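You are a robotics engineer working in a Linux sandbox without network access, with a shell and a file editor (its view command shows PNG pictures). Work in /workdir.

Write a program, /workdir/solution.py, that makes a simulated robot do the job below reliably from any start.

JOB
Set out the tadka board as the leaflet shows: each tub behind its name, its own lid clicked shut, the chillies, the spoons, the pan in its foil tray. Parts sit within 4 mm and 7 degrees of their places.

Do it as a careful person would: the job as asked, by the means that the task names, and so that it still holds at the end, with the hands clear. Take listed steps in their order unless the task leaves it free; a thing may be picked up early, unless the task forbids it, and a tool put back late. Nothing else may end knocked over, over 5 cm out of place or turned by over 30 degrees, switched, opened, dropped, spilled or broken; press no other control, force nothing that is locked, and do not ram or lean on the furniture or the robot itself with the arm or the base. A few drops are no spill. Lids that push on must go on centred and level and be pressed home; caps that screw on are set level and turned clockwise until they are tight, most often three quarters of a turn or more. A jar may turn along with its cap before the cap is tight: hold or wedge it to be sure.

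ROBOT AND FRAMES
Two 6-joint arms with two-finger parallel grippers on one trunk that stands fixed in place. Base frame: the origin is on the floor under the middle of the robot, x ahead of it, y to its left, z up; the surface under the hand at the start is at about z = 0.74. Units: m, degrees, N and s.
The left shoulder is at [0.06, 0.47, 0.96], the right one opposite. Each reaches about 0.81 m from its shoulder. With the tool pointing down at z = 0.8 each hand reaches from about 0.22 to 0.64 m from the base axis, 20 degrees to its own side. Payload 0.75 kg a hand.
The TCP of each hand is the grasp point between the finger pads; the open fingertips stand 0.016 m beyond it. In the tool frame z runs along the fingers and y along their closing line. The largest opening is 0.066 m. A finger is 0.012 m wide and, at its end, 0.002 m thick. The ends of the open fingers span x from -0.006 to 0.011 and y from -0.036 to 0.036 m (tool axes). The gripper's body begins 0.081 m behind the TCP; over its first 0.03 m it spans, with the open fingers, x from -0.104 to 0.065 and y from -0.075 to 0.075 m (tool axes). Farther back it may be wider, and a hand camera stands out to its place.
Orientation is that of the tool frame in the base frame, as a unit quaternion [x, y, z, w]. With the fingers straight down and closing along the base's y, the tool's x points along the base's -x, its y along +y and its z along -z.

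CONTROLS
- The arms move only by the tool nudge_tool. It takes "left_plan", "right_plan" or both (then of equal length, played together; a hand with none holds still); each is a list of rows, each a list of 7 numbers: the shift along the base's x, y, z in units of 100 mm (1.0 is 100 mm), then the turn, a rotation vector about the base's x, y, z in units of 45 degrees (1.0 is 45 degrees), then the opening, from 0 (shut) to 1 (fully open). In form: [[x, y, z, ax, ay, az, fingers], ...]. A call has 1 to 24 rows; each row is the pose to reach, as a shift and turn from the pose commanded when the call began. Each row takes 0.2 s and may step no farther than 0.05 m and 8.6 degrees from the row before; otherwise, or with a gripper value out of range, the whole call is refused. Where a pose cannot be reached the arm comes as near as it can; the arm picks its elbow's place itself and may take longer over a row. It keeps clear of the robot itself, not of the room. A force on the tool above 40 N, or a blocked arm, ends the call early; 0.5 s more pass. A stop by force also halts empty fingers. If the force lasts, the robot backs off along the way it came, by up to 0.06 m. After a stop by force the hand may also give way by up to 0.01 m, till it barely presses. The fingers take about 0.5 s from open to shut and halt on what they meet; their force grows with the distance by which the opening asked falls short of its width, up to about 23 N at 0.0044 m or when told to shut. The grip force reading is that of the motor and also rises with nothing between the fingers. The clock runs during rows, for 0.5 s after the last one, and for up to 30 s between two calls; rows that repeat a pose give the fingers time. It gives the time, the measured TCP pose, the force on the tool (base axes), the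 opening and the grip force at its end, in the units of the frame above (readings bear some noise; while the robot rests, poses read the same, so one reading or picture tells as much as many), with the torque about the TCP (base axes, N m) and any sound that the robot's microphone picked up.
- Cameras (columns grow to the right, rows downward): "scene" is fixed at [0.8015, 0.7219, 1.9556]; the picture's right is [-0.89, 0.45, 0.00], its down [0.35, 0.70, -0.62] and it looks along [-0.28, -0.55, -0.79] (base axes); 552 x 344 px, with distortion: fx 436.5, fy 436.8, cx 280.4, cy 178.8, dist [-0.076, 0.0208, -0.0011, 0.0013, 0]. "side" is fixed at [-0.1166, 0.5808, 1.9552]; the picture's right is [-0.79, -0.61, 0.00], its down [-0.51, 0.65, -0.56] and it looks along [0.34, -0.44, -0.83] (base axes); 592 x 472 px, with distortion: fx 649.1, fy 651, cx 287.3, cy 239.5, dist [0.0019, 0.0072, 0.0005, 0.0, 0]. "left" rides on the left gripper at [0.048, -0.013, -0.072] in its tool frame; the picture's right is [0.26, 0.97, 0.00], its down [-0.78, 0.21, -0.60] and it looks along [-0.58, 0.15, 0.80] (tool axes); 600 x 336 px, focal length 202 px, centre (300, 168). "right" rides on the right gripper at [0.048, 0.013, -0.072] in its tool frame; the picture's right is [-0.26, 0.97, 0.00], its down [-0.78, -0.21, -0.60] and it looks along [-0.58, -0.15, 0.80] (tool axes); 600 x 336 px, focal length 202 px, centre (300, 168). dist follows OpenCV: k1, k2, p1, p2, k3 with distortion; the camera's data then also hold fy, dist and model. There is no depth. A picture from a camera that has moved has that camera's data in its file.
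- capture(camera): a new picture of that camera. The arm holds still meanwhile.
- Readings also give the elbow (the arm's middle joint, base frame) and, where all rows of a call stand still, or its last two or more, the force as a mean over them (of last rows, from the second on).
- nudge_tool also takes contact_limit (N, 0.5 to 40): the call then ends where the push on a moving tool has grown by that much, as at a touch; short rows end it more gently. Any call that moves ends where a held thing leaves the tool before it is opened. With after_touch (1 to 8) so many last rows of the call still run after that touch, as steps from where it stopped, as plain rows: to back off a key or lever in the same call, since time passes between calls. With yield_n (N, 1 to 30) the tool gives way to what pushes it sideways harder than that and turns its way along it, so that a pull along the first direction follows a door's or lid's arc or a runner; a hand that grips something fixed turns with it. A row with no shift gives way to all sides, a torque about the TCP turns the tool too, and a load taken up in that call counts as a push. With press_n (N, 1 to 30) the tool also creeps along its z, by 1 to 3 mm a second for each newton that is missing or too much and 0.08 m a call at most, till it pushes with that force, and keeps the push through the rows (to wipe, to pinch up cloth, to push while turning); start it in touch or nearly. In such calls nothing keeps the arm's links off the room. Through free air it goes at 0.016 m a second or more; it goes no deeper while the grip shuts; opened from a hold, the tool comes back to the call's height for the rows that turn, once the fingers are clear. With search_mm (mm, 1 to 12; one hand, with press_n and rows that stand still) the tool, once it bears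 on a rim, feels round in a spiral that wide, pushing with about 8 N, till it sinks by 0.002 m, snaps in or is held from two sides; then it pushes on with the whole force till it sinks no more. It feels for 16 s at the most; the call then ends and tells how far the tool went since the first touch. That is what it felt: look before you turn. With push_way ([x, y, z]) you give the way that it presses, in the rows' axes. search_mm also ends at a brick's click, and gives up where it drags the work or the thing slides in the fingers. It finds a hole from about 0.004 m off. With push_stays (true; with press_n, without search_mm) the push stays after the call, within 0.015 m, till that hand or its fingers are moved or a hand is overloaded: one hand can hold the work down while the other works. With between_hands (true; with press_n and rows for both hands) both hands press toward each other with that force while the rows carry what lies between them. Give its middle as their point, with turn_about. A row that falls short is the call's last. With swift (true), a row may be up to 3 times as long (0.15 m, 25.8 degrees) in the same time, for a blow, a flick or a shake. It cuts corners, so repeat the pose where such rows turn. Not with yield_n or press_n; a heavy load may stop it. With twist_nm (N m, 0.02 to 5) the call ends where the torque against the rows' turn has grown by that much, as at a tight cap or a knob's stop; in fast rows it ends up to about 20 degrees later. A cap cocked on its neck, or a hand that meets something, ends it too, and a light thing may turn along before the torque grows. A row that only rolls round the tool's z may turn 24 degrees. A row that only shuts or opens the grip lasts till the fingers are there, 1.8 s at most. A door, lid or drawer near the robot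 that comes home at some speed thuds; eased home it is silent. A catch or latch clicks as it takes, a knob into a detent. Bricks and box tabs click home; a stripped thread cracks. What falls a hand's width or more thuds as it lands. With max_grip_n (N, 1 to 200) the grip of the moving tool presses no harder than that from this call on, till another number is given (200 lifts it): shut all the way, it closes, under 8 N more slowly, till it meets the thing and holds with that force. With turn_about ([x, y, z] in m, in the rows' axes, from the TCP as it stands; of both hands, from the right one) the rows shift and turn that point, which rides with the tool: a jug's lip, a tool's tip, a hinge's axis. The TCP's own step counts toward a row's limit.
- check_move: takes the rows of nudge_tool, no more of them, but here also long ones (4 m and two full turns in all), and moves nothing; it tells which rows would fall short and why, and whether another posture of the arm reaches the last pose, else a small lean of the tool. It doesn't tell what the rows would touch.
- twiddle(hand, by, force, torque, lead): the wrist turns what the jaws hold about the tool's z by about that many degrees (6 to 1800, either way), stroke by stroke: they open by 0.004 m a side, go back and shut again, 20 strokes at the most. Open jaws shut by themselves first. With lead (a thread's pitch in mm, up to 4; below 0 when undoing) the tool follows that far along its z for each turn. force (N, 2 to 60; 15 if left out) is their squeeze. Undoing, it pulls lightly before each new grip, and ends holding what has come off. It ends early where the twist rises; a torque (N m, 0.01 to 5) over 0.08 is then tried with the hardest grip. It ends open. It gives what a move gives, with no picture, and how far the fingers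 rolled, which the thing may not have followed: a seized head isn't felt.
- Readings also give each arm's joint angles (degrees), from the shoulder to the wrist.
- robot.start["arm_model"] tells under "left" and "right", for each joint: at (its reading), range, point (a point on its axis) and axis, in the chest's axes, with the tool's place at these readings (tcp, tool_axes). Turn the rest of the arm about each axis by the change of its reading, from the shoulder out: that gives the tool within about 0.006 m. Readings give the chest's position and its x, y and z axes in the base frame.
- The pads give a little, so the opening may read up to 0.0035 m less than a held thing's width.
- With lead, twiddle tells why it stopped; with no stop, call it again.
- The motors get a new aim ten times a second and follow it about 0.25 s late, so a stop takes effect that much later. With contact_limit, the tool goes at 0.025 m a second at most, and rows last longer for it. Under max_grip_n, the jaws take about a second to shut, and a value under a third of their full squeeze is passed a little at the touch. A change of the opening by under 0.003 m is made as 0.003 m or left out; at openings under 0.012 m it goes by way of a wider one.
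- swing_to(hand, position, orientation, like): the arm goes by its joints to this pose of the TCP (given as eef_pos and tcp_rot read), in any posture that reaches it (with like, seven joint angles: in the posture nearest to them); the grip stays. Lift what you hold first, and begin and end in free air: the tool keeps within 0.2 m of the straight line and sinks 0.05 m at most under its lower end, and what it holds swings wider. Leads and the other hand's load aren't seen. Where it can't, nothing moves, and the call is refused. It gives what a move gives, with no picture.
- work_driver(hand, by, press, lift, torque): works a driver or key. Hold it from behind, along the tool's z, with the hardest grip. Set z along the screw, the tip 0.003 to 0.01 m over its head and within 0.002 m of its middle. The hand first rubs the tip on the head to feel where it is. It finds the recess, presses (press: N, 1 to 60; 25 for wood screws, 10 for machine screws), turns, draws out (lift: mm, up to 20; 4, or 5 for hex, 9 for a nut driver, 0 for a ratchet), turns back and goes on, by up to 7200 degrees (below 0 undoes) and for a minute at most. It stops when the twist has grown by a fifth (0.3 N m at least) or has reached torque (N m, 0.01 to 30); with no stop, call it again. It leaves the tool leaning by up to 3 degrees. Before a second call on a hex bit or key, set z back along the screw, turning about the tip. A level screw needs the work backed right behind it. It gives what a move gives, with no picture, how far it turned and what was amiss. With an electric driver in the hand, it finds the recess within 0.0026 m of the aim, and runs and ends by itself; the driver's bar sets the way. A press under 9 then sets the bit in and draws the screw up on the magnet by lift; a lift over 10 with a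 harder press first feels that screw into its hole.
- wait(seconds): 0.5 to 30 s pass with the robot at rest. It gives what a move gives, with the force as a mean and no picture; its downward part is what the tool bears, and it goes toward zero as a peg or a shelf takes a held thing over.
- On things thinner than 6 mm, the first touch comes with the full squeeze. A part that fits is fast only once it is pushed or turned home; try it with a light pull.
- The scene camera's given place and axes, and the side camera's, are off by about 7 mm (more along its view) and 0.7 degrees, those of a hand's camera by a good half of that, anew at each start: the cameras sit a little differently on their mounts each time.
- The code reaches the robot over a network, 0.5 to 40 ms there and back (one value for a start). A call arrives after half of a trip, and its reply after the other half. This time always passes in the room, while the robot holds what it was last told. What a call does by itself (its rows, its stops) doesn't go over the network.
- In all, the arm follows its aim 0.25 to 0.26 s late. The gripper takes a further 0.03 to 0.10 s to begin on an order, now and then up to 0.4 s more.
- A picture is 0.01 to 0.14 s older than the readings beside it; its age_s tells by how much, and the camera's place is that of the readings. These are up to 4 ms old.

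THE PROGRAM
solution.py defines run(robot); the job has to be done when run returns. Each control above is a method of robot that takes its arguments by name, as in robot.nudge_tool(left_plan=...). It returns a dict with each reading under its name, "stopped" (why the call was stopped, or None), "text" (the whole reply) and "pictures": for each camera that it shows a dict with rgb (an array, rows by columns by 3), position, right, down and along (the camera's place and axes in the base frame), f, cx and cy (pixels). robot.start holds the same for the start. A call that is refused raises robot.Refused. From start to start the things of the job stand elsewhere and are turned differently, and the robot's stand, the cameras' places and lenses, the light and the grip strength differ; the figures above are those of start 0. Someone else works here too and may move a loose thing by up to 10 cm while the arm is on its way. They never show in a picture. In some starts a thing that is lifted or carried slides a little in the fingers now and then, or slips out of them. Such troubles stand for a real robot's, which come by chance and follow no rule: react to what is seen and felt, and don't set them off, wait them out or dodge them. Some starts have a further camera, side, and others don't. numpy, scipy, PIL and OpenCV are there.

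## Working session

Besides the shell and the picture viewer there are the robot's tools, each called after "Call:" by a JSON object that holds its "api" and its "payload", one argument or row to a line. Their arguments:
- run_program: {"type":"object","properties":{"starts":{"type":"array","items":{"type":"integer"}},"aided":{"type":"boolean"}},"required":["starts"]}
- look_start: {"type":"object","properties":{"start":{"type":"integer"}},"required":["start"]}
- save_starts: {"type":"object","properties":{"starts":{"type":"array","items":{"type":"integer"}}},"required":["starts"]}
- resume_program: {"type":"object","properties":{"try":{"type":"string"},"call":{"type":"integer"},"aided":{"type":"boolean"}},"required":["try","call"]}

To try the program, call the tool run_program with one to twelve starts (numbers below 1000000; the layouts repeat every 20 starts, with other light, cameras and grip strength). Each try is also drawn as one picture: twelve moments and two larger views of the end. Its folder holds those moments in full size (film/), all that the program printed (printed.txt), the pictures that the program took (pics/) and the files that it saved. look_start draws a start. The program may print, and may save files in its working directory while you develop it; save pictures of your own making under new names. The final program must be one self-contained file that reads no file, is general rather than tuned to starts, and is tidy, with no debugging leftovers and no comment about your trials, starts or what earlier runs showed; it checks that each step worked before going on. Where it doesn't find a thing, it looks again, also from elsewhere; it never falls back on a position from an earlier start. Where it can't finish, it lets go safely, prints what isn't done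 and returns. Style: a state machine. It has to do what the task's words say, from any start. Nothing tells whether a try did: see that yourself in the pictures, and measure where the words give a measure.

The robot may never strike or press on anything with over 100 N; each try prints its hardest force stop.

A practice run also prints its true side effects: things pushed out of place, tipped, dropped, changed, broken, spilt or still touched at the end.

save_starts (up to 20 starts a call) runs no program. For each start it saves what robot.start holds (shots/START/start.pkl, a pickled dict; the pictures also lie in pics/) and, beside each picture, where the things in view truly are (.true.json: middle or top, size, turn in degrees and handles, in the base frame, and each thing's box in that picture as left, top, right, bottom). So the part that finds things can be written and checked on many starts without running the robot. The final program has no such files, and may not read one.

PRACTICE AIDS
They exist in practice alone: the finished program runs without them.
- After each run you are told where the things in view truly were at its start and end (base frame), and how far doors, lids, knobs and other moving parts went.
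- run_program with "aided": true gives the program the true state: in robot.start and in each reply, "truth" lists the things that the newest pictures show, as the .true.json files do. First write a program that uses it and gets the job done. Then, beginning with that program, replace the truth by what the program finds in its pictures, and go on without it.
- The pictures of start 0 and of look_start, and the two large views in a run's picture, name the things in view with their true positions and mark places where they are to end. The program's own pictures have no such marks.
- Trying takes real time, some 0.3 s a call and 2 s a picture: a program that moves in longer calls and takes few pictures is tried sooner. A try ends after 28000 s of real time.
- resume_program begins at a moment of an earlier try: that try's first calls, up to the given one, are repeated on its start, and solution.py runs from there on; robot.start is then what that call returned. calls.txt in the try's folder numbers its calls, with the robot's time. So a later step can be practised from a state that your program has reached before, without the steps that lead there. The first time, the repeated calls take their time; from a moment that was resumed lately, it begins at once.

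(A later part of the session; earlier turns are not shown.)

View /workdir/view/p.png

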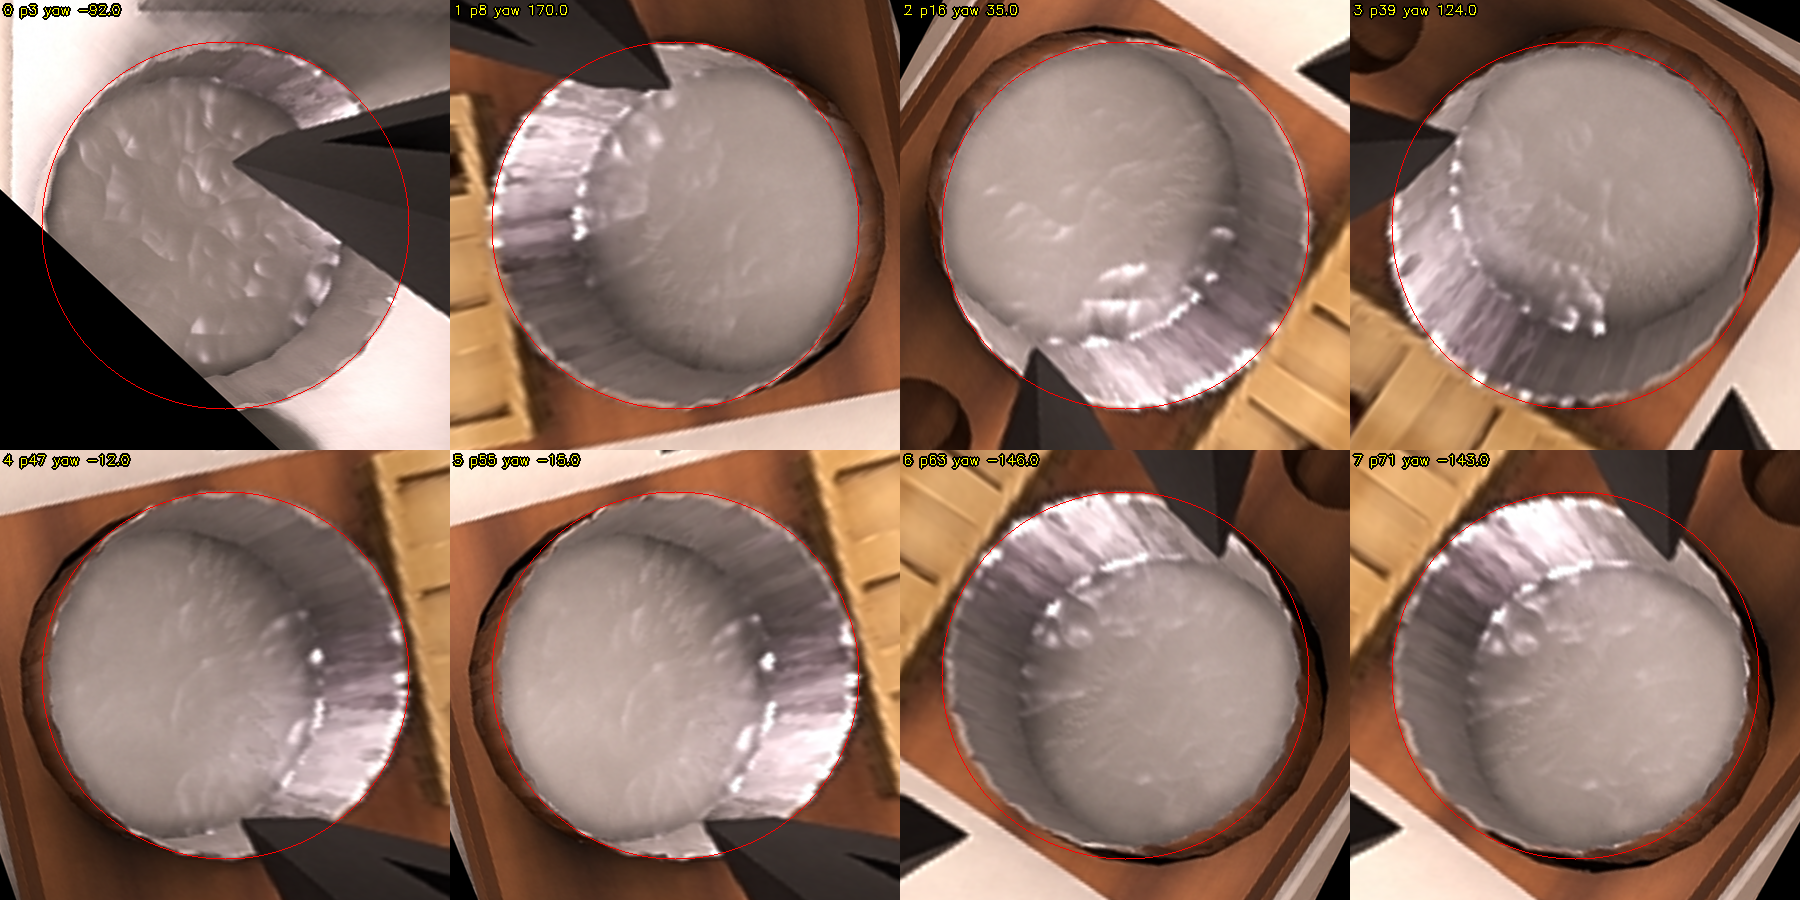

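```bash
cd /workdir/dev && cat > fo12.py <<'E'
from util import *
import re,sys
run=os.path.basename(glob.glob(f'../runs/{sys.argv[1]}*')[0]); R,L,F=rec(run); ims=[]
G=[k for k,(n,a,r) in enumerate(L) if n=='nudge_tool' and 'max_grip_n' in a]
for gi,(g0,g1) in enumerate(zip([0]+G,G+[10**6])):
    V=[]
    for n,r in enumerate(R,1):
        if g0<r['call']<g1 and r['held'] is None and 'camera' in r and r['part']=='foil tray' and r['places']['foil tray'] is not None: V.append(vw(run,n))
    if not V: continue
    P=V[-1].r['places']['foil tray']
    if len(V)>6: V=V[-6:]
    ang=np.arange(120)*3*DEG
    def items(x):
        rad=x[5]+x[6]*np.cos(2*ang)+x[7]*np.sin(2*ang)
        T=pose(P[:3,3]+x[:3]*MM,from_rotvec(np.r_[x[3:5]*DEG,0]))
        o=Outline(PALE).arc((0,0,27.6*MM),60.2*MM,120); a=np.arctan2(o.points[:,1],o.points[:,0])
        o.points[:,:2]*=((x[5]+x[6]*np.cos(2*a)+x[7]*np.sin(2*a))/60.2)[:,None]
        return [(v,o.placed(T),None) for v in V]
    x,sd=refine_shape(items,[0,0,0,0,0,60.2,0,0],[5,5,3,4,4,2,2,2],quiet=True)
    r=L[g0][2] if g0 else None; h='left' if g0 and 'left_plan' in L[g0][1] else 'right'
    gf=[L[k][2].get(h+'_grip_force') for k in range(g0,min(g1,len(L))) if L[k][0]=='nudge_tool' and L[k][2].get(h+'_gripper_width',1)<.006] if g0 else []
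    print(gi,len(V),f'R {x[5]:.1f} e {math.hypot(x[6],x[7]):.1f} z {P[2,3]/MM+x[2]:.1f}', 'grip',gf)
E
python3 fo12.py 025; python3 fo12.py 024; python3 fo12.py 019
```

```text
0 3 R 60.1 e 0.2 z 749.0 grip []
1 6 R 60.7 e 0.2 z 753.2 grip [6.0, 5.9, 6.1, 5.9, 5.9, 6.2, 6.1, 5.9, 7.1, 7.4, 6.0, 6.4, 5.8, 6.8]
2 6 R 60.8 e 0.1 z 752.5 grip [7.8, 5.5, 4.7, 6.1, 5.5, 4.6, 5.2, 4.7, 4.4, 6.6, 7.4, 7.8, 4.7, 6.3, 5.2, 4.8]
3 6 R 60.8 e 0.7 z 759.4 grip [11.4, 11.1, 0.0, 0.1]
4 6 R 60.1 e 0.8 z 755.1 grip [7.8, 7.8, 7.9, 8.2, 7.9, 7.9, 7.8, 6.4, 6.3, 6.4, 5.9, 6.4, 6.8]
5 6 R 60.0 e 0.9 z 751.8 grip [16.3, 15.4, 16.1, 15.7, 16.2, 16.0, 16.2, 15.9, 15.8, 15.6, 15.7, 15.8, 16.0, 15.9, 15.6, 16.1, 15.9, 16.0, 16.5, 15.8]
6 6 R 59.9 e 1.1 z 751.9 grip [6.9, 7.0, 7.0, 6.7, 7.1, 6.8, 6.4, 7.0, 7.0, 7.2, 6.6, 6.2, 5.3, 5.7, 6.5]
7 6 R 58.7 e 0.5 z 751.4 grip [7.5, 7.2, 7.0, 7.2, 7.2, 6.5, 6.6, 6.3, 6.5, 6.8, 6.8, 6.6, 6.7, 6.2, 5.8]
8 6 R 58.3 e 0.6 z 751.6 grip [7.4, 7.4, 7.4, 7.2, 7.2, 7.4, 7.5, 7.5, 6.9, 6.6, 6.4, 6.6, 6.6]
9 6 R 59.1 e 0.6 z 750.6 grip [7.5, 5.4, 6.5, 5.9, 5.9, 5.7, 6.4, 5.9, 6.1, 5.9, 6.2, 5.5, 6.2, 5.9]
10 6 R 59.3 e 1.1 z 750.0 grip [6.8, 6.9, 7.0, 6.5, 7.3, 7.1, 7.3, 7.5, 8.6, 7.6, 7.4, 7.0, 7.0]
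11 6 R 58.9 e 0.3 z 750.0 grip [10.7, 7.4, 7.3, 6.8, 7.0, 7.7, 7.2, 8.0, 7.6, 8.0, 7.3, 7.8, 7.6]
12 6 R 59.7 e 2.2 z 752.3 grip [4.2, 3.8, 4.6, 3.3, 4.2, 3.8, 4.5, 4.6, 5.3, 4.9, 7.1, 7.6, 5.3]
13 3 R 58.0 e 2.4 z 751.3 grip [10.1, 6.4, 5.9, 6.7, 6.3, 6.3, 6.4, 6.6, 6.7, 6.4, 7.1, 6.7, 6.2, 5.6, 5.0, 5.7]
0 3 R 60.5 e 0.2 z 748.6 grip []
1 6 R 59.9 e 0.4 z 758.5 grip [6.6, 5.6, 5.9, 6.3, 5.8, 5.8, 6.1, 6.2, 5.9, 6.8, 6.7, 6.4, 7.8, 0.2, 0.0, 0.1, 0.0, 0.0, 0.2, 0.1, 0.0, 0.1, 0.0, 0.1, 0.1, 0.0, 0.1]
2 6 R 60.5 e 0.2 z 751.8 grip [8.1, 7.4, 6.5, 6.4, 6.0, 6.2, 6.6, 6.9, 6.1, 6.7, 6.3, 0.0, 0.0, 0.0, 0.0, 0.1, 0.3, 0.2, 0.0, 0.0]
3 6 R 60.6 e 0.2 z 751.5 grip [10.5, 10.8, 10.7, 11.2, 10.6, 10.5, 10.9, 10.8, 10.6, 10.5]
4 6 R 60.5 e 0.3 z 751.9 grip [7.8, 6.2, 5.9, 6.6, 5.7, 5.6, 6.1, 6.0, 6.5, 5.6, 5.7, 5.2, 4.9, 6.1, 6.7, 6.1]
5 6 R 60.6 e 0.3 z 751.8 grip [6.8, 6.2, 6.3, 6.4, 6.1, 6.2, 6.5, 6.7, 6.3, 6.4, 6.4, 6.7]
0 3 R 60.5 e 0.3 z 748.6 grip []
1 6 R 60.5 e 0.3 z 758.8 grip [6.2, 6.1, 6.3, 6.1, 6.1, 6.3, 6.3, 5.8, 6.0, 6.3, 6.0, 6.1, 6.5]
2 6 R 58.9 e 1.3 z 763.6 grip [7.3, 6.0, 6.5, 6.2, 6.3, 6.6, 6.0, 5.5, 5.8, 5.5, 6.2, 6.1, 5.7, 5.5, 5.2, 5.1, 5.3, 5.5]
3 6 R 60.5 e 1.1 z 750.8 grip [12.8, 12.4, 12.2, 12.1, 12.6, 11.9, 12.3, 12.2, 12.6, 12.8]
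4 6 R 61.4 e 0.1 z 756.1 grip [7.6, 7.4, 7.3, 7.1, 7.5, 7.4, 7.2, 6.7, 7.3, 7.7]
5 6 R 60.6 e 0.3 z 759.7 grip [7.5, 7.5, 6.6, 6.5, 6.7, 7.1, 7.1, 7.8]
6 6 R 60.8 e 0.2 z 761.5 grip [5.3, 5.6, 5.2, 5.7, 5.6, 5.6, 5.7, 7.6]
7 6 R 60.7 e 0.7 z 757.9 grip [8.1, 7.4, 7.2, 7.7, 7.6, 7.2, 7.7, 7.4, 6.4]
8 3 R 60.7 e 0.5 z 753.6 grip [7.6, 7.2, 7.9, 7.2, 7.0, 7.1, 7.3, 7.8, 6.1]
```

```bash
cd /workdir/dev && cat > fo11.py <<'E'
from util import *
import re,sys
run=os.path.basename(glob.glob(f'../runs/{sys.argv[1]}*')[0]); R,L,F=rec(run); ims=[]
T=open(f'../runs/{run}/log.txt').read(); ns=[int(m) for m in re.findall(r'refit foil tray p(\d+)[^\n]*\n  RESULT',T)]; print(ns)
for i,n in enumerate(ns):
  if i in (0,5,8,11):
   for m in (n-1,n):
    v=vw(run,m); t=truth_of(L[v.r['call']][2],'foil'); 
    c=apply(v.r['board'],(*RECESS,0.0145))
    T0=pose(c,rot_z(t['yaw']*DEG))
    im=planeview(v,T0,-75,75,-75,75,k=3,gamma=1.2,grid=0); cv2.circle(im,(225,225),int(61.5*3),(255,0,0),1); text(im,f'{i} p{m} yaw {t["yaw"]}'); ims.append(im)
sheet('p',ims[::2]+ims[1::2],4)
E
python3 fo11.py 025; cat ../runs/025*/printed.txt | tail -5; grep -n "stopped\|heard" ../runs/025*/calls.txt | head
```

```text
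[8, 16, 39, 47, 55, 63, 71, 79, 87, 95, 103, 114]
Setback on trying to bring it over its place (foil tray): the left arm was stopped: stopped in row 4 (left hand): the held thing left the tool; the commanded pose is now the measured one
Not done: ghee tub, hing tub, mustard tub, garlic tub, turmeric tub, yellow lid, green lid, black lid, white lid, blue lid, left chilli, middle chilli, medium spoon, small spoon, large spoon, foil tray, pan
```

View /workdir/view/p.png

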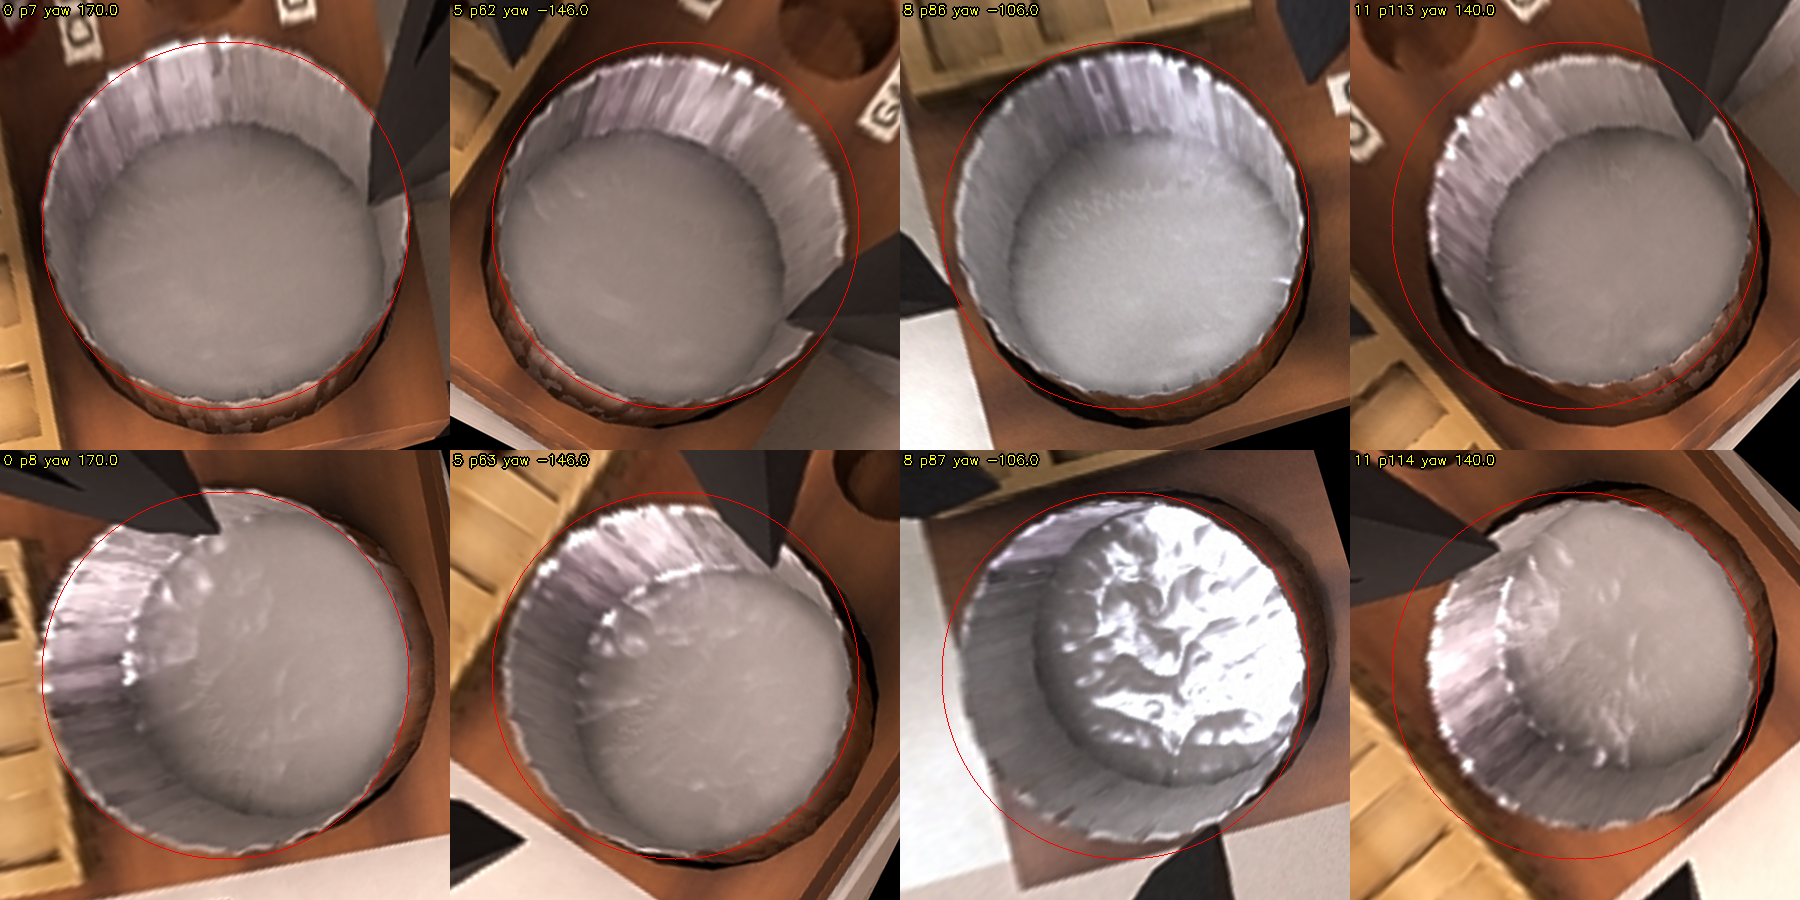

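```bash
cd /workdir/dev && cat > fo12.py <<'E'
from util import *
import re,sys
run=os.path.basename(glob.glob(f'../runs/{sys.argv[1]}*')[0]); R,L,F=rec(run); ims=[]
G=[k for k,(n,a,r) in enumerate(L) if n=='nudge_tool' and 'max_grip_n' in a]
for gi,(g0,g1) in enumerate(zip([0]+G,G+[10**6])):
    V=[]
    for n,r in enumerate(R,1):
        if g0<r['call']<g1 and r['held'] is None and 'camera' in r and r['part']=='foil tray' and r['places']['foil tray'] is not None: V.append(vw(run,n))
    if not V: continue
    if len(V)>6: V=V[-6:]
    t=truth_of(L[V[-1].r['call']][2],'foil'); B=None
    for k in range(V[-1].r['call'],0,-1):
        B=B or truth_of(L[k][2],'board')
    if t['tilt']>1: print(gi,'tilted');continue
    P=pose(np.array(t['centre'])-[0,0,.0135]); 
    if B and gi: P=V[-1].r['board']@inverse(board_truth([B]))@P; P[:3,:3]=np.eye(3)
    def items(x):
        T=pose(P[:3,3]+x[:3]*MM,from_rotvec(np.r_[x[3:5]*DEG,0]))
        o=Outline(PALE).arc((0,0,27.6*MM),60.2*MM,120); a=np.arctan2(o.points[:,1],o.points[:,0])
        o.points[:,:2]*=((x[5]+x[6]*np.cos(2*a)+x[7]*np.sin(2*a))/60.2)[:,None]
        return [(v,o.placed(T),None) for v in V]
    best=None
    for R0 in (54,56,58,60.5):
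        x,sd=refine_shape(items,[0,0,0,0,0,R0,0,0],[2,2,1.5,1,1,2,2,2],reaches=(4,3,2,1.5),quiet=True)
        sc=np.mean(np.concatenate([(abs(find_edges(v,o,1.5)[0])<.8)[v.shows(v.project(o.points))] for v,o,_ in items(x)]))
        if best is None or sc>best[0]: best=(sc,x)
    sc,x=best
    r=L[g0][2] if g0 else None; h='left' if g0 and 'left_plan' in L[g0][1] else 'right'
    T=tool_at(snap(run,0).calibration,h,L[g0][2]) if g0 else np.eye(4); tg=truth_of(L[g0][2],'foil')
    ax=yaw_of(pose(rotation=T[:3,:3]@rot_z(math.pi/2)))/DEG-(tg['yaw'] if tg else 0)
    print(gi,len(V),f"R {x[5]:.1f} e {math.hypot(x[6],x[7]):.1f} minor {(math.atan2(x[7],x[6])/2/DEG+90-t['yaw'])%180:.0f} dz {x[2]:.1f} sc {sc:.2f} gripaxis {ax%180:.0f}")
E
python3 fo12.py 025; python3 fo12.py 024
```

```text
0 3 R 60.0 e 0.3 minor 79 dz 0.5 sc 0.81 gripaxis 2
1 6 R 60.7 e 0.2 minor 136 dz -0.3 sc 0.78 gripaxis 127
2 6 R 61.0 e 0.1 minor 123 dz -0.3 sc 0.79 gripaxis 88
3 tilted
4 tilted
5 6 R 60.0 e 0.9 minor 173 dz 0.4 sc 0.84 gripaxis 161
6 6 R 59.9 e 1.0 minor 169 dz -0.4 sc 0.81 gripaxis 166
7 6 R 57.8 e 0.4 minor 2 dz 0.8 sc 0.73 gripaxis 62
8 6 R 57.7 e 0.3 minor 56 dz -0.2 sc 0.77 gripaxis 79
9 6 R 58.1 e 0.7 minor 52 dz -0.9 sc 0.76 gripaxis 41
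10 6 R 56.9 e 0.6 minor 28 dz 0.0 sc 0.73 gripaxis 150
11 6 R 54.9 e 0.8 minor 141 dz 0.6 sc 0.63 gripaxis 158
12 6 R 57.7 e 0.6 minor 86 dz -2.3 sc 0.68 gripaxis 163
13 3 R 57.6 e 1.0 minor 65 dz -1.4 sc 0.63 gripaxis 20
0 3 R 60.1 e 0.3 minor 47 dz 0.3 sc 0.74 gripaxis 2
1 tilted
2 6 R 60.4 e 0.2 minor 160 dz -0.7 sc 0.81 gripaxis 66
3 6 R 60.5 e 0.1 minor 136 dz 0.2 sc 0.81 gripaxis 44
4 6 R 60.5 e 0.4 minor 154 dz 0.4 sc 0.75 gripaxis 166
5 6 R 60.6 e 0.3 minor 156 dz -0.7 sc 0.81 gripaxis 89
```

```bash
cd /workdir/dev && cat > fo13.py <<'E'
from util import *
import re,sys
run=os.path.basename(glob.glob(f'../runs/{sys.argv[1]}*')[0]); R,L,F=rec(run)
G=[k for k,(n,a,r) in enumerate(L) if n=='nudge_tool' and 'max_grip_n' in a]
for gi,(g0,g1) in enumerate(zip(G,G[1:]+[len(L)]),1):
    h='left' if 'left_plan' in L[g0][1] else 'right'; out=[]
    for k in range(g0,g1):
        n,a,r=L[k]
        if n=='nudge_tool' and r[h+'_gripper_width']<.008 and r[h+'_gripper_width']>0:
            out.append(f"{r[h+'_gripper_width']/MM:.1f}/{r[h+'_grip_force']:.0f}")
    print(gi,' '.join(out))
print(L[G[0]][1], L[G[0]][2]['text'][:300])
E
python3 fo13.py 025; python3 fo13.py 024 | head -5; cat ../runs/025*/calls.txt | sed -n 220,226p | cut -c1-200
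```

```text
1 2.4/6 2.4/6 2.4/6 2.4/6 2.4/6 2.4/6 2.7/6 2.4/6 2.7/7 3.0/7 2.7/6 2.7/6 2.4/6 2.4/7
2 3.6/8 3.9/6 3.6/5 3.6/6 3.6/6 3.6/5 3.6/5 3.6/5 3.6/4 3.3/7 3.6/7 3.6/8 2.7/5 3.3/6 3.0/5 2.7/5
3 3.0/11 3.0/11
4 2.4/8 2.4/8 2.4/8 2.4/8 2.4/8 2.4/8 2.4/8 2.7/6 2.7/6 2.4/6 2.4/6 2.4/6 3.0/7
5 2.1/16 2.1/15 2.1/16 2.1/16 2.1/16 2.1/16 2.1/16 2.1/16 2.1/16 2.1/16 2.1/16 2.1/16 2.1/16 2.1/16 2.1/16 2.1/16 2.1/16 2.1/16 2.1/16 2.1/16
6 3.3/7 3.3/7 3.0/7 3.0/7 3.0/7 3.0/7 3.0/6 3.0/7 3.0/7 3.3/7 3.0/7 3.0/6 2.4/5 2.7/6 3.0/6
7 2.7/8 2.4/7 2.4/7 2.4/7 2.4/7 2.4/6 2.4/7 2.4/6 2.4/6 2.4/7 2.4/7 2.4/7 2.4/7 2.4/6 2.4/6
8 3.3/7 3.3/7 3.3/7 3.3/7 3.3/7 3.3/7 3.3/8 3.3/8 3.3/7 3.3/7 3.0/6 3.3/7 3.0/7
9 3.9/8 3.3/5 3.3/6 3.3/6 3.3/6 3.3/6 3.3/6 3.3/6 3.3/6 3.3/6 3.3/6 3.0/6 3.3/6 3.0/6
10 3.6/7 3.6/7 3.6/7 3.6/6 3.6/7 3.6/7 3.6/7 3.6/8 3.9/9 3.9/8 3.6/7 3.6/7 3.6/7
11 3.6/11 3.3/7 3.3/7 3.3/7 3.3/7 3.3/8 3.3/7 3.3/8 3.3/8 3.6/8 3.3/7 3.6/8 3.3/8
12 3.9/4 3.6/4 3.6/5 3.6/3 3.6/4 3.6/4 3.6/4 3.9/5 4.2/5 3.9/5 3.0/7 3.6/8 3.0/5
13 3.9/10 3.3/6 3.3/6 3.3/7 3.3/6 3.3/6 3.3/6 3.3/7 3.3/7 3.3/6 3.3/7 3.6/7 3.3/6 3.0/6 2.1/5 2.1/6
{'left_plan': [[0.0, 0.0, 0.0, 0.0, 0.0, 0.0, 0.010606060606060605], [0.0, 0.0, 0.0, 0.0, 0.0, 0.0, 0.010606060606060605]], 'max_grip_n': 6.0} time: 369.2
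left_eef_pos: [0.5596, 0.4565, 0.7836]
left_tcp_rot: [0.486, 0.868, -0.053, 0.085]
left_contact_force: [-3.1, 0.4, 1.3]
left_mean force: [-3.62, -0.15, 0.66]
left_ft_torque: [0.02, -0.08, 0.05]
left_gripper_width: 0.0024
left_grip_force: 6.0
left_joint angles: [-2.5, 39.4, 0.0, 86.2, 13.
1 2.4/7 2.4/6 2.4/6 2.4/6 2.4/6 2.4/6 2.4/6 2.4/6 2.4/6 2.7/7 2.7/7 2.7/6 3.0/8 1.8/0 1.5/0 2.1/0 2.1/0 1.8/0 1.8/0 2.1/0 2.1/0 1.8/0 1.8/0 2.1/0 2.1/0 2.1/0 2.1/0
2 3.6/8 3.6/7 3.3/6 3.3/6 3.3/6 3.3/6 3.3/7 3.3/7 3.3/6 3.3/7 3.3/6 3.9/0 1.2/0 0.9/0 1.2/0 1.2/0 1.2/0 1.2/0 1.2/0 1.2/0
3 3.6/10 3.6/11 3.6/11 3.6/11 3.6/11 3.6/10 3.6/11 3.6/11 3.6/11 3.6/10
4 3.0/8 2.4/6 2.4/6 2.4/7 2.4/6 2.4/6 2.4/6 2.4/6 2.4/6 2.4/6 2.4/6 2.4/5 2.4/5 2.4/6 2.7/7 2.7/6
5 3.9/7 3.9/6 3.9/6 3.9/6 3.9/6 3.9/6 3.9/6 3.9/7 3.9/6 3.9/6 3.9/6 3.9/7
220 362.1 s nudge_tool
221 362.1 s capture
222 365.5 s nudge_tool
223 367.2 s nudge_tool
224 369.2 s nudge_tool
225 370.3 s nudge_tool
226 375.6 s nudge_tool
```

```bash
cd /workdir/dev && cat > fo14.py <<'E'
import pickle,glob,sys,os
for d in sorted(glob.glob('../runs/01[2-9]*')+glob.glob('../runs/02*')):
    try: L=pickle.load(open(d+'/log.pkl','rb'))
    except Exception as e: print(d,e); continue
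    out=[]
    for k,(n,a,r) in enumerate(L):
        if n=='nudge_tool' and 'max_grip_n' in a and a['max_grip_n']<10:
            h='left' if 'left_plan' in a else 'right'
            if r[h+'_gripper_width']<.006: out.append(f"{a['max_grip_n']:.0f}N@{a[h+'_plan'][-1][6]*66:.1f}->{r[h+'_gripper_width']*1000:.1f}/{r[h+'_grip_force']:.0f}")
    print(os.path.basename(d),' '.join(out))
E
python3 fo14.py; grep -n "foil" ../exp/m2.py | cut -c1-200 | head
```

```text
012_start0 4N@0.0->2.5/7
013_start40 
014_start40 4N@0.0->3.2/5 4N@0.0->2.2/6 4N@0.0->2.4/14
015_start41 4N@0.0->2.1/17
016_start41 
017_start41 4N@0.0->2.1/17 4N@0.7->3.3/6
018_start41 6N@0.7->2.4/6
019_start41 6N@0.7->2.4/6 6N@0.7->3.3/7 6N@0.7->2.4/13 6N@0.7->3.0/8 6N@0.7->3.6/8 6N@0.7->3.9/5 6N@0.7->2.4/8 6N@0.7->3.6/8
020_start41 6N@0.7->2.4/6 6N@0.7->3.0/7
021_start41 6N@0.7->2.4/6
022_start41 6N@0.7->2.4/6
023_start41 6N@0.7->2.4/6
024_start41 6N@0.7->2.4/7 6N@0.7->3.6/8 6N@0.7->3.6/10 6N@0.7->3.0/8 6N@0.7->3.9/7
025_start41 6N@0.7->2.4/6 6N@0.7->3.6/8 6N@0.7->3.0/11 6N@0.7->2.4/8 6N@0.7->2.1/16 6N@0.7->3.3/7 6N@0.7->2.7/8 6N@0.7->3.3/7 6N@0.7->3.9/8 6N@0.7->3.6/7 6N@0.7->3.6/11 6N@0.7->3.9/4 6N@0.7->3.9/10
8:    if 'foil' in name: return Foil(name,pose((*RECESS,-HOLE_DEPTH)))
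110:        th=L.get('foil'); a,g,k=L.plan(th,L.cal.board@th.goal,['left']); L.pick(a,th,g); tool=L.bring(a,th,k,.018)
112:            a.move(tool(h*MM),stride=.006,free=False); L.state(a,f'foil {h}',tool(0)); L.see(a,'foil')
113:        L.leave(a,th); foil=th
114:        th=L.get('pan'); a,g,k=L.plan(th,L.cal.board@th.goal,['left'],[foil]); L.pick(a,th,g); tool=L.bring(a,th,k,.034)
```

```bash
cd /workdir
cat > exp/x3.py <<'E'
_MODES=[('B1.5',1.5,200,0),('C1.5via6',1.5,200,6),('B1.0',1.0,200,0),('D0.7m3',.7,3,0),('A0.7m6',.7,6,0),('E0m2',0,2,0)]
_K=[0]
def _grasp(s):
    arm,part,grasp=s.transfer.arm,s.part,s.transfer.grasp
    tool=part.place@grasp; arm.set_opening(part.gape); arm.move(backed(tool,.022),tool,stride=.015,free=False); arm.settle(tool,1.6*MM,2*MM,2)
    name,ask,mg,via=_MODES[_K[0]]; out=[]
    arm.set_opening(part.gape,max_grip_n=mg)
    for i in range(14):
        if via: arm.set_opening(via*MM)
        arm.set_opening(ask*MM,rows=2); r=arm.reply; out.append(f"{arm.width/MM:.1f}/{r[arm.hand+'_grip_force']:.0f}")
        arm.set_opening(part.gape)
    _log('  MODE',name,' '.join(out)); print(name,' '.join(out))
    s.let_go(arm,part.gape); _K[0]+=1
    if _K[0]==len(_MODES):
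        s.approach(); return State.END
    return State.APPROACH
Job.grasp=_grasp
Job.open_parts=lambda s: [s.scene.foil] if s.tries[State.RECOVER]<5 else []
Job.inspect=lambda s: State.END
Job.bring_board=lambda s: (s.tries.update({State.BRING_BOARD:9}),State.CHOOSE)[1]
E
python3 dev/build.py dev/trace.py exp/res.py exp/x3.py; ls -la solution.py
```

```text
-rw-r--r-- 1 agent agent 283700 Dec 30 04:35 solution.py
```

Call:
{"api": "resume_program", "payload": {
  "try": "015_start41",
  "call": 215,
  "aided": true
}}

```text
start 41: the program ran to its end; ended at 999 s after 354 calls; force stops 0; side effects: td drip broken; picture: runs/026_start41/film.png
truly, at the start (base frame, m): tadka board middle [0.483, 0.03, 0.771], turned -87.0 degrees; ghee tub middle [0.607, -0.195, 0.773], turned -90.0 degrees; hing tub middle [0.527, -0.195, 0.773], turned -90.0 degrees; cumin tub middle [0.607, -0.355, 0.773], turned -90.0 degrees; mustard tub middle [0.527, -0.275, 0.773], turned -90.0 degrees; garlic tub middle [0.539, -0.364, 0.773], turned 158.0 degrees; turmeric tub middle [0.596, -0.288, 0.773], turned 118.0 degrees; large ghee spoon middle [0.609, 0.313, 0.818], turned -92.0 degrees; medium cumin spoon middle [0.61, 0.417, 0.811], turned -92.0 degrees; small hing spoon middle [0.606, 0.366, 0.806], turned -92.0 degrees; foil drip tray middle [0.505, 0.426, 0.762], turned -92.0 degrees; black tadka pan middle [0.377, 0.386, 0.77], turned -84.0 degrees; whole chilli middle [0.433, 0.294, 0.755], turned -101.0 degrees; whole chilli middle [0.485, 0.291, 0.755], turned -92.0 degrees; whole chilli middle [0.538, 0.289, 0.755], turned -83.0 degrees; yellow lid middle [0.367, -0.275, 0.755], turned 90.0 degrees
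truly, at the end (base frame, m): tadka board middle [0.408, 0.003, 0.771], turned -90.0 degrees; ghee tub middle [0.607, -0.195, 0.773], turned -90.0 degrees; hing tub middle [0.527, -0.195, 0.773], turned -90.0 degrees; cumin tub middle [0.422, -0.034, 0.776], turned -94.0 degrees; mustard tub middle [0.527, -0.275, 0.773], turned -90.0 degrees; garlic tub middle [0.539, -0.364, 0.773], turned 157.0 degrees; turmeric tub middle [0.613, -0.263, 0.773], turned 119.0 degrees; large ghee spoon middle [0.609, 0.313, 0.818], turned -92.0 degrees; medium cumin spoon middle [0.61, 0.417, 0.811], turned -92.0 degrees; small hing spoon middle [0.605, 0.366, 0.806], turned -92.0 degrees; foil drip tray middle [0.512, 0.418, 0.762], turned -93.0 degrees; black tadka pan middle [0.377, 0.386, 0.77], turned -84.0 degrees; whole chilli middle [0.46, 0.035, 0.774], turned 0.0 degrees; whole chilli middle [0.485, 0.291, 0.755], turned -92.0 degrees; whole chilli middle [0.538, 0.289, 0.755], turned -83.0 degrees; yellow lid middle [0.367, -0.275, 0.755], turned 90.0 degrees
Setback on trying to take the part (foil tray): the left arm was stopped: stopped in row 2 (left hand): the held thing left the tool; the commanded pose is now the measured one
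B1.5 1.8/30 2.4/3 2.4/5 2.1/5 2.1/3 2.4/3 2.1/5 2.1/4 2.1/4 2.1/4 2.1/4 2.1/4 2.1/4 2.1/5
Setback on trying to choose the hand, the grasp and the way (foil tray): no grasp will do
Setback on trying to choose the hand, the grasp and the way (foil tray): no grasp will do
Setback on trying to choose the hand, the grasp and the way (foil tray): no grasp will do
Setback on trying to choose the hand, the grasp and the way (foil tray): no grasp will do
Not done: ghee tub, hing tub, mustard tub, garlic tub, turmeric tub, yellow lid, green lid, black lid, white lid, blue lid, left chilli, middle chilli, medium spoon, small spoon, large spoon, foil tray, pan
```

```bash
cd /workdir/dev && bash lg.sh 026 | head -30; python3 - <<'E'
from util import *
R,L,F=rec('026_start41')
for k,(n,a,r) in enumerate(L):
    if n=='nudge_tool' and k<60:
        t=truth_of(r,'foil'); print(k,len(a['left_plan']) if 'left_plan' in a else 'R',round(a.get('left_plan',[[0]*7])[-1][6]*66,1),a.get('max_grip_n'),r['left_gripper_width'],r['left_grip_force'],r['time'],t and (t['centre'],t['tilt'],t['yaw']),r['stopped'] and 'STOP',r.get('heard'))
E
```

```text
  left head -60->-150 lean 10 off 0mm 0d cpu 1.2
  refit foil tray p3 ok 0.88/284 change r[-0. -0.  0.] s[-1.1  0.4  0.5] 
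  EVENT left stopped in row 2 (left hand): the held thing left the tool; the commanded pose is now the measured one None
RECOVER foil tray #10 t369
  left head 30->-105 lean 20 off 0mm 45d cpu 1.2
  refit foil tray p6 ok 0.58/296 change r[ 0. -0.  0.] s[ 3.4  1.6 -0.6] 
  MODE B1.5 1.8/30 2.4/3 2.4/5 2.1/5 2.1/3 2.4/3 2.1/5 2.1/4 2.1/4 2.1/4 2.1/4 2.1/4 2.1/4 2.1/5
  refit foil tray p9 FAIL 0.51/303 0.60/317 change r[0. 0. 0.] s[0. 0. 0.] 
  LOST foil tray
FIND foil tray #58 t428
  search foil tray [522. 418. 740.] tilt 0
  missing [] cpu 1
  left head -60->-150 lean 20 off 0mm 0d cpu 1.1
  refit foil tray p15 FAIL 0.50/303 0.58/296 change r[0. 0. 0.] s[0. 0. 0.] 
  LOST foil tray
FIND foil tray #71 t452
  search foil tray [520. 419. 740.] tilt 0
  missing [] cpu 1
  left head 135->0 lean 10 off 0mm 45d cpu 1.1
  refit foil tray p21 FAIL 0.46/297 0.48/291 change r[0. 0. 0.] s[0. 0. 0.] 
  LOST foil tray
FIND foil tray #84 t476
  search foil tray [521. 419. 740.] tilt 0
  missing [] cpu 1
  left head -60->-150 lean 20 off 0mm 0d cpu 1.2
  refit foil tray p27 FAIL 0.46/293 0.54/293 change r[0. 0. 0.] s[0. 0. 0.] 
  LOST foil tray
FIND foil tray #98 t504
  search foil tray [520. 409. 748.] tilt 0
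  missing [] cpu 1
1 14 66.0 None 0.066 0.2 353.2 ([0.505, 0.426, 0.762], 0, -92.0) None None
3 17 66.0 None 0.066 0.0 357.2 ([0.505, 0.426, 0.762], 0, -92.0) None None
5 20 66.0 None 0.066 0.2 361.8 ([0.505, 0.426, 0.762], 0, -92.0) None None
7 1 24.0 None 0.024 0.1 365.2 ([0.505, 0.426, 0.762], 0, -92.0) None None
8 6 24.0 None 0.024 0.0 367.0 ([0.505, 0.426, 0.762], 0, -92.0) None None
9 1 24.0 200 0.024 0.0 367.7 ([0.505, 0.426, 0.762], 0, -92.0) None None
10 2 1.5 None 0.0015 29.8 369.1 ([0.507, 0.427, 0.763], 0, -93.0) STOP None
11 1 1.5 None 0.0015 29.9 369.8 ([0.507, 0.427, 0.763], 0, -93.0) None None
12 2 11.5 None 0.0114 0.2 370.9 ([0.507, 0.427, 0.762], 0, -93.0) None None
13 4 11.5 None 0.0114 0.0 372.3 ([0.507, 0.427, 0.762], 0, -93.0) None None
14 5 66.0 None 0.066 0.1 375.0 ([0.507, 0.427, 0.762], 0, -93.0) None None
16 17 66.0 None 0.066 0.1 379.1 ([0.507, 0.427, 0.762], 0, -93.0) None None
18 4 66.0 None 0.066 0.1 380.5 ([0.507, 0.427, 0.762], 0, -93.0) None None
20 1 24.0 None 0.0243 0.0 382.2 ([0.507, 0.427, 0.762], 0, -93.0) None None
21 6 24.0 None 0.0243 0.1 383.9 ([0.507, 0.427, 0.762], 0, -93.0) None None
22 1 24.0 200 0.0243 0.0 384.7 ([0.507, 0.427, 0.762], 0, -93.0) None None
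23 2 1.5 None 0.0018 30.3 385.6 ([0.509, 0.422, 0.763], 1, -93.0) None None
24 1 24.0 None 0.0234 0.1 387.0 ([0.51, 0.419, 0.762], 0, -93.0) None None
25 2 1.5 None 0.0024 3.4 388.1 ([0.511, 0.421, 0.763], 0, -93.0) None None
26 1 24.0 None 0.0243 0.1 389.1 ([0.511, 0.421, 0.762], 0, -93.0) None None
27 2 1.5 None 0.0024 5.4 390.2 ([0.511, 0.42, 0.762], 0, -93.0) None None
28 1 24.0 None 0.0243 0.1 391.1 ([0.511, 0.42, 0.762], 0, -93.0) None None
29 2 1.5 None 0.0021 4.7 392.3 ([0.51, 0.421, 0.762], 0, -93.0) None None
30 1 24.0 None 0.0243 0.1 393.2 ([0.51, 0.421, 0.762], 0, -93.0) None None
31 2 1.5 None 0.0021 3.4 394.6 ([0.51, 0.42, 0.763], 0, -93.0) None None
32 1 24.0 None 0.0243 0.1 395.5 ([0.51, 0.42, 0.762], 0, -93.0) None None
33 2 1.5 None 0.0024 3.3 396.9 ([0.51, 0.42, 0.762], 0, -93.0) None None
34 1 24.0 None 0.0243 0.0 397.8 ([0.51, 0.42, 0.762], 0, -93.0) None None
35 2 1.5 None 0.0021 4.8 398.9 ([0.51, 0.42, 0.762], 0, -93.0) None None
36 1 24.0 None 0.0243 0.1 399.9 ([0.511, 0.42, 0.762], 0, -93.0) None None
37 2 1.5 None 0.0021 4.1 401.2 ([0.511, 0.419, 0.763], 0, -93.0) None None
38 1 24.0 None 0.0243 0.0 402.2 ([0.511, 0.419, 0.762], 0, -93.0) None None
39 2 1.5 None 0.0021 4.3 403.5 ([0.511, 0.419, 0.763], 0, -93.0) None None
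40 1 24.0 None 0.0243 0.0 404.4 ([0.511, 0.419, 0.762], 0, -93.0) None None
41 2 1.5 None 0.0021 4.2 406.3 ([0.511, 0.419, 0.762], 0, -93.0) None None
42 1 24.0 None 0.0243 0.1 407.2 ([0.511, 0.419, 0.762], 0, -93.0) None None
43 2 1.5 None 0.0021 4.4 408.6 ([0.511, 0.418, 0.762], 0, -93.0) None None
44 1 24.0 None 0.024 0.0 409.5 ([0.511, 0.418, 0.762], 0, -93.0) None None
45 2 1.5 None 0.0021 4.4 411.4 ([0.511, 0.418, 0.763], 0, -93.0) None None
46 1 24.0 None 0.024 0.2 412.3 ([0.511, 0.418, 0.762], 0, -93.0) None None
47 2 1.5 None 0.0021 4.0 413.7 ([0.511, 0.418, 0.762], 0, -93.0) None None
48 1 24.0 None 0.024 0.0 414.6 ([0.511, 0.418, 0.762], 0, -93.0) None None
49 2 1.5 None 0.0021 5.0 416.2 ([0.512, 0.418, 0.763], 0, -93.0) None None
50 1 24.0 None 0.024 0.1 417.2 ([0.512, 0.418, 0.762], 0, -93.0) None None
51 2 24.0 None 0.024 0.0 418.1 ([0.512, 0.418, 0.762], 0, -93.0) None None
52 4 24.0 None 0.024 0.0 419.5 ([0.512, 0.418, 0.762], 0, -93.0) None None
53 15 66.0 None 0.066 0.0 423.1 ([0.512, 0.418, 0.762], 0, -93.0) None None
55 17 66.0 None 0.066 0.1 427.2 ([0.512, 0.418, 0.762], 0, -93.0) None None
57 3 66.0 None 0.066 0.1 428.4 ([0.512, 0.418, 0.762], 0, -93.0) None None
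59 7 66.0 None 0.066 0.1 430.6 ([0.512, 0.418, 0.762], 0, -93.0) None None
```

```bash
cd /workdir && cat > exp/x3.py <<'E'
_MODES=[('S',[3.5,8,.7],6),('T',[1.2],6),('Q',[.7],6),('R',[3.5,8,1.2],200),('V',[6,1.2],200),('P',[1.5],200)]
def _grasp(s):
    arm,part,grasp=s.transfer.arm,s.part,s.transfer.grasp
    tool=part.place@grasp; arm.set_opening(part.gape); arm.move(backed(tool,.022),tool,stride=.015,free=False); arm.settle(tool,1.6*MM,2*MM,2)
    for name,asks,mg in _MODES:
        out=[]; arm.set_opening(part.gape,max_grip_n=mg)
        for d in (0,0,3,-3,0,5,-5,1.5,-1.5,3,-3,0):
            if d: tool=tool@pose((0,d*MM,0)); arm.move(tool)
            o=[]
            for ask in asks:
                try: arm.set_opening(ask*MM,rows=2)
                except Setback: o.append('!')
                if ask<5: o.append(f"{arm.width/MM:.1f}/{arm.reply[arm.hand+'_grip_force']:.0f}")
            out.append(f"{d}:"+','.join(o))
            arm.set_opening(part.gape)
        _log('  MODE',name,' '.join(out)); print(name,' '.join(out))
        s.let_go(arm,part.gape); s.overview(); s.travel(arm,backed(tool,STANDOFF)); arm.set_opening(part.gape); arm.move(backed(tool,.022),tool,stride=.015,free=False); arm.settle(tool,1.6*MM,2*MM,2)
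    return State.END
Job.grasp=_grasp
Job.open_parts=lambda s: [s.scene.foil] if s.tries[State.RECOVER]<2 else []
Job.inspect=lambda s: State.END
Job.bring_board=lambda s: (s.tries.update({State.BRING_BOARD:9}),State.CHOOSE)[1]
def run(robot,_r=run):
    import builtins; p=builtins.print
    globals()['print']=lambda *a,**k: None if a and str(a[0]).startswith('Not done') else p(*a,**k)
    _r(robot)
E
python3 dev/build.py dev/trace.py exp/res.py exp/x3.py; ls -la solution.py
```

```text
-rw-r--r-- 1 agent agent 284175 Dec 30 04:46 solution.py
```

Call:
{"api": "resume_program", "payload": {
  "try": "015_start41",
  "call": 215,
  "aided": true
}}

```text
start 41: the program ran to its end; ended at 782 s after 321 calls; force stops 0; side effects: td drip broken; picture: runs/027_start41/film.png
truly, at the start (base frame, m): tadka board middle [0.483, 0.03, 0.771], turned -87.0 degrees; ghee tub middle [0.607, -0.195, 0.773], turned -90.0 degrees; hing tub middle [0.527, -0.195, 0.773], turned -90.0 degrees; cumin tub middle [0.607, -0.355, 0.773], turned -90.0 degrees; mustard tub middle [0.527, -0.275, 0.773], turned -90.0 degrees; garlic tub middle [0.539, -0.364, 0.773], turned 158.0 degrees; turmeric tub middle [0.596, -0.288, 0.773], turned 118.0 degrees; large ghee spoon middle [0.609, 0.313, 0.818], turned -92.0 degrees; medium cumin spoon middle [0.61, 0.417, 0.811], turned -92.0 degrees; small hing spoon middle [0.606, 0.366, 0.806], turned -92.0 degrees; foil drip tray middle [0.505, 0.426, 0.762], turned -92.0 degrees; black tadka pan middle [0.377, 0.386, 0.77], turned -84.0 degrees; whole chilli middle [0.433, 0.294, 0.755], turned -101.0 degrees; whole chilli middle [0.485, 0.291, 0.755], turned -92.0 degrees; whole chilli middle [0.538, 0.289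, 0.755], turned -83.0 degrees; yellow lid middle [0.367, -0.275, 0.755], turned 90.0 degrees
truly, at the end (base frame, m): tadka board middle [0.408, 0.003, 0.771], turned -90.0 degrees; ghee tub middle [0.607, -0.195, 0.773], turned -90.0 degrees; hing tub middle [0.527, -0.195, 0.773], turned -90.0 degrees; cumin tub middle [0.422, -0.034, 0.776], turned -94.0 degrees; mustard tub middle [0.527, -0.275, 0.773], turned -90.0 degrees; garlic tub middle [0.539, -0.364, 0.773], turned 157.0 degrees; turmeric tub middle [0.613, -0.263, 0.773], turned 119.0 degrees; large ghee spoon middle [0.609, 0.313, 0.818], turned -92.0 degrees; medium cumin spoon middle [0.61, 0.417, 0.811], turned -92.0 degrees; small hing spoon middle [0.605, 0.366, 0.806], turned -92.0 degrees; foil drip tray middle [0.504, 0.429, 0.762], turned -93.0 degrees; black tadka pan middle [0.377, 0.386, 0.77], turned -84.0 degrees; whole chilli middle [0.46, 0.035, 0.774], turned 0.0 degrees; whole chilli middle [0.485, 0.291, 0.755], turned -92.0 degrees; whole chilli middle [0.538, 0.289, 0.755], turned -83.0 degrees; yellow lid middle [0.367, -0.275, 0.755], turned 90.0 degrees
S 0:3.0/0,2.1/7 0:3.6/0,2.1/11 3:2.7/0,2.1/10 -3:3.9/0,2.1/7 0:2.7/0,2.1/11 5:3.6/0,2.1/11 -5:3.6/0,2.1/7 1.5:4.5/0,2.1/7 -1.5:3.3/0,2.1/8 3:3.6/0,2.1/10 -3:3.9/0,2.1/6 0:2.4/0,1.8/12
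T 0:2.1/8 0:1.8/15 3:2.1/7 -3:2.1/5 0:2.1/8 5:1.8/15 -5:1.8/19 1.5:2.1/8 -1.5:2.1/8 3:2.1/5 -3:1.8/15 0:2.1/7
Q 0:1.8/18 0:2.1/8 3:1.8/16 -3:2.1/8 0:2.1/5 5:2.1/8 -5:2.4/4 1.5:2.1/8 -1.5:1.8/16 3:1.5/30 -3:1.8/16 0:2.1/8
R 0:3.9/0,1.8/30 0:3.6/0,1.8/30 3:3.9/0,1.5/30 -3:3.0/0,1.5/29 0:3.0/0,1.5/30 5:3.0/0,1.5/30 -5:2.7/0,1.5/30 1.5:3.0/0,1.5/30 -1.5:2.7/0,1.5/30 3:3.0/0,1.5/30 -3:3.0/0,1.5/30 0:2.7/0,1.5/30
V 0:1.5/30 0:1.5/30 3:1.5/30 -3:1.5/30 0:1.5/30 5:1.5/30 -5:1.5/30 1.5:1.5/30 -1.5:1.5/30 3:1.5/30 -3:1.5/30 0:1.5/30
P 0:1.5/30 0:2.1/4 3:1.5/30 -3:2.1/3 0:1.5/30 5:2.1/4 -5:1.5/30 1.5:2.1/4 -1.5:1.5/30 3:2.1/4 -3:1.5/30 0:2.1/4
```

```bash
cd /workdir
sed -i "s/^_MODES=.*/_MODES=[('1.9',[1.9],200),('1.65',[1.65],200),('1.65m6',[1.65],6),('1.55',[1.55],200)]/" exp/x3.py && python3 dev/build.py dev/trace.py exp/res.py exp/x3.py; ls -la solution.py; grep -n "FULL_OPENING *=" src/*.py
```

```text
-rw-r--r-- 1 agent agent 284151 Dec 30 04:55 solution.py
src/24_gripper.py:6:FULL_OPENING = 0.066
```

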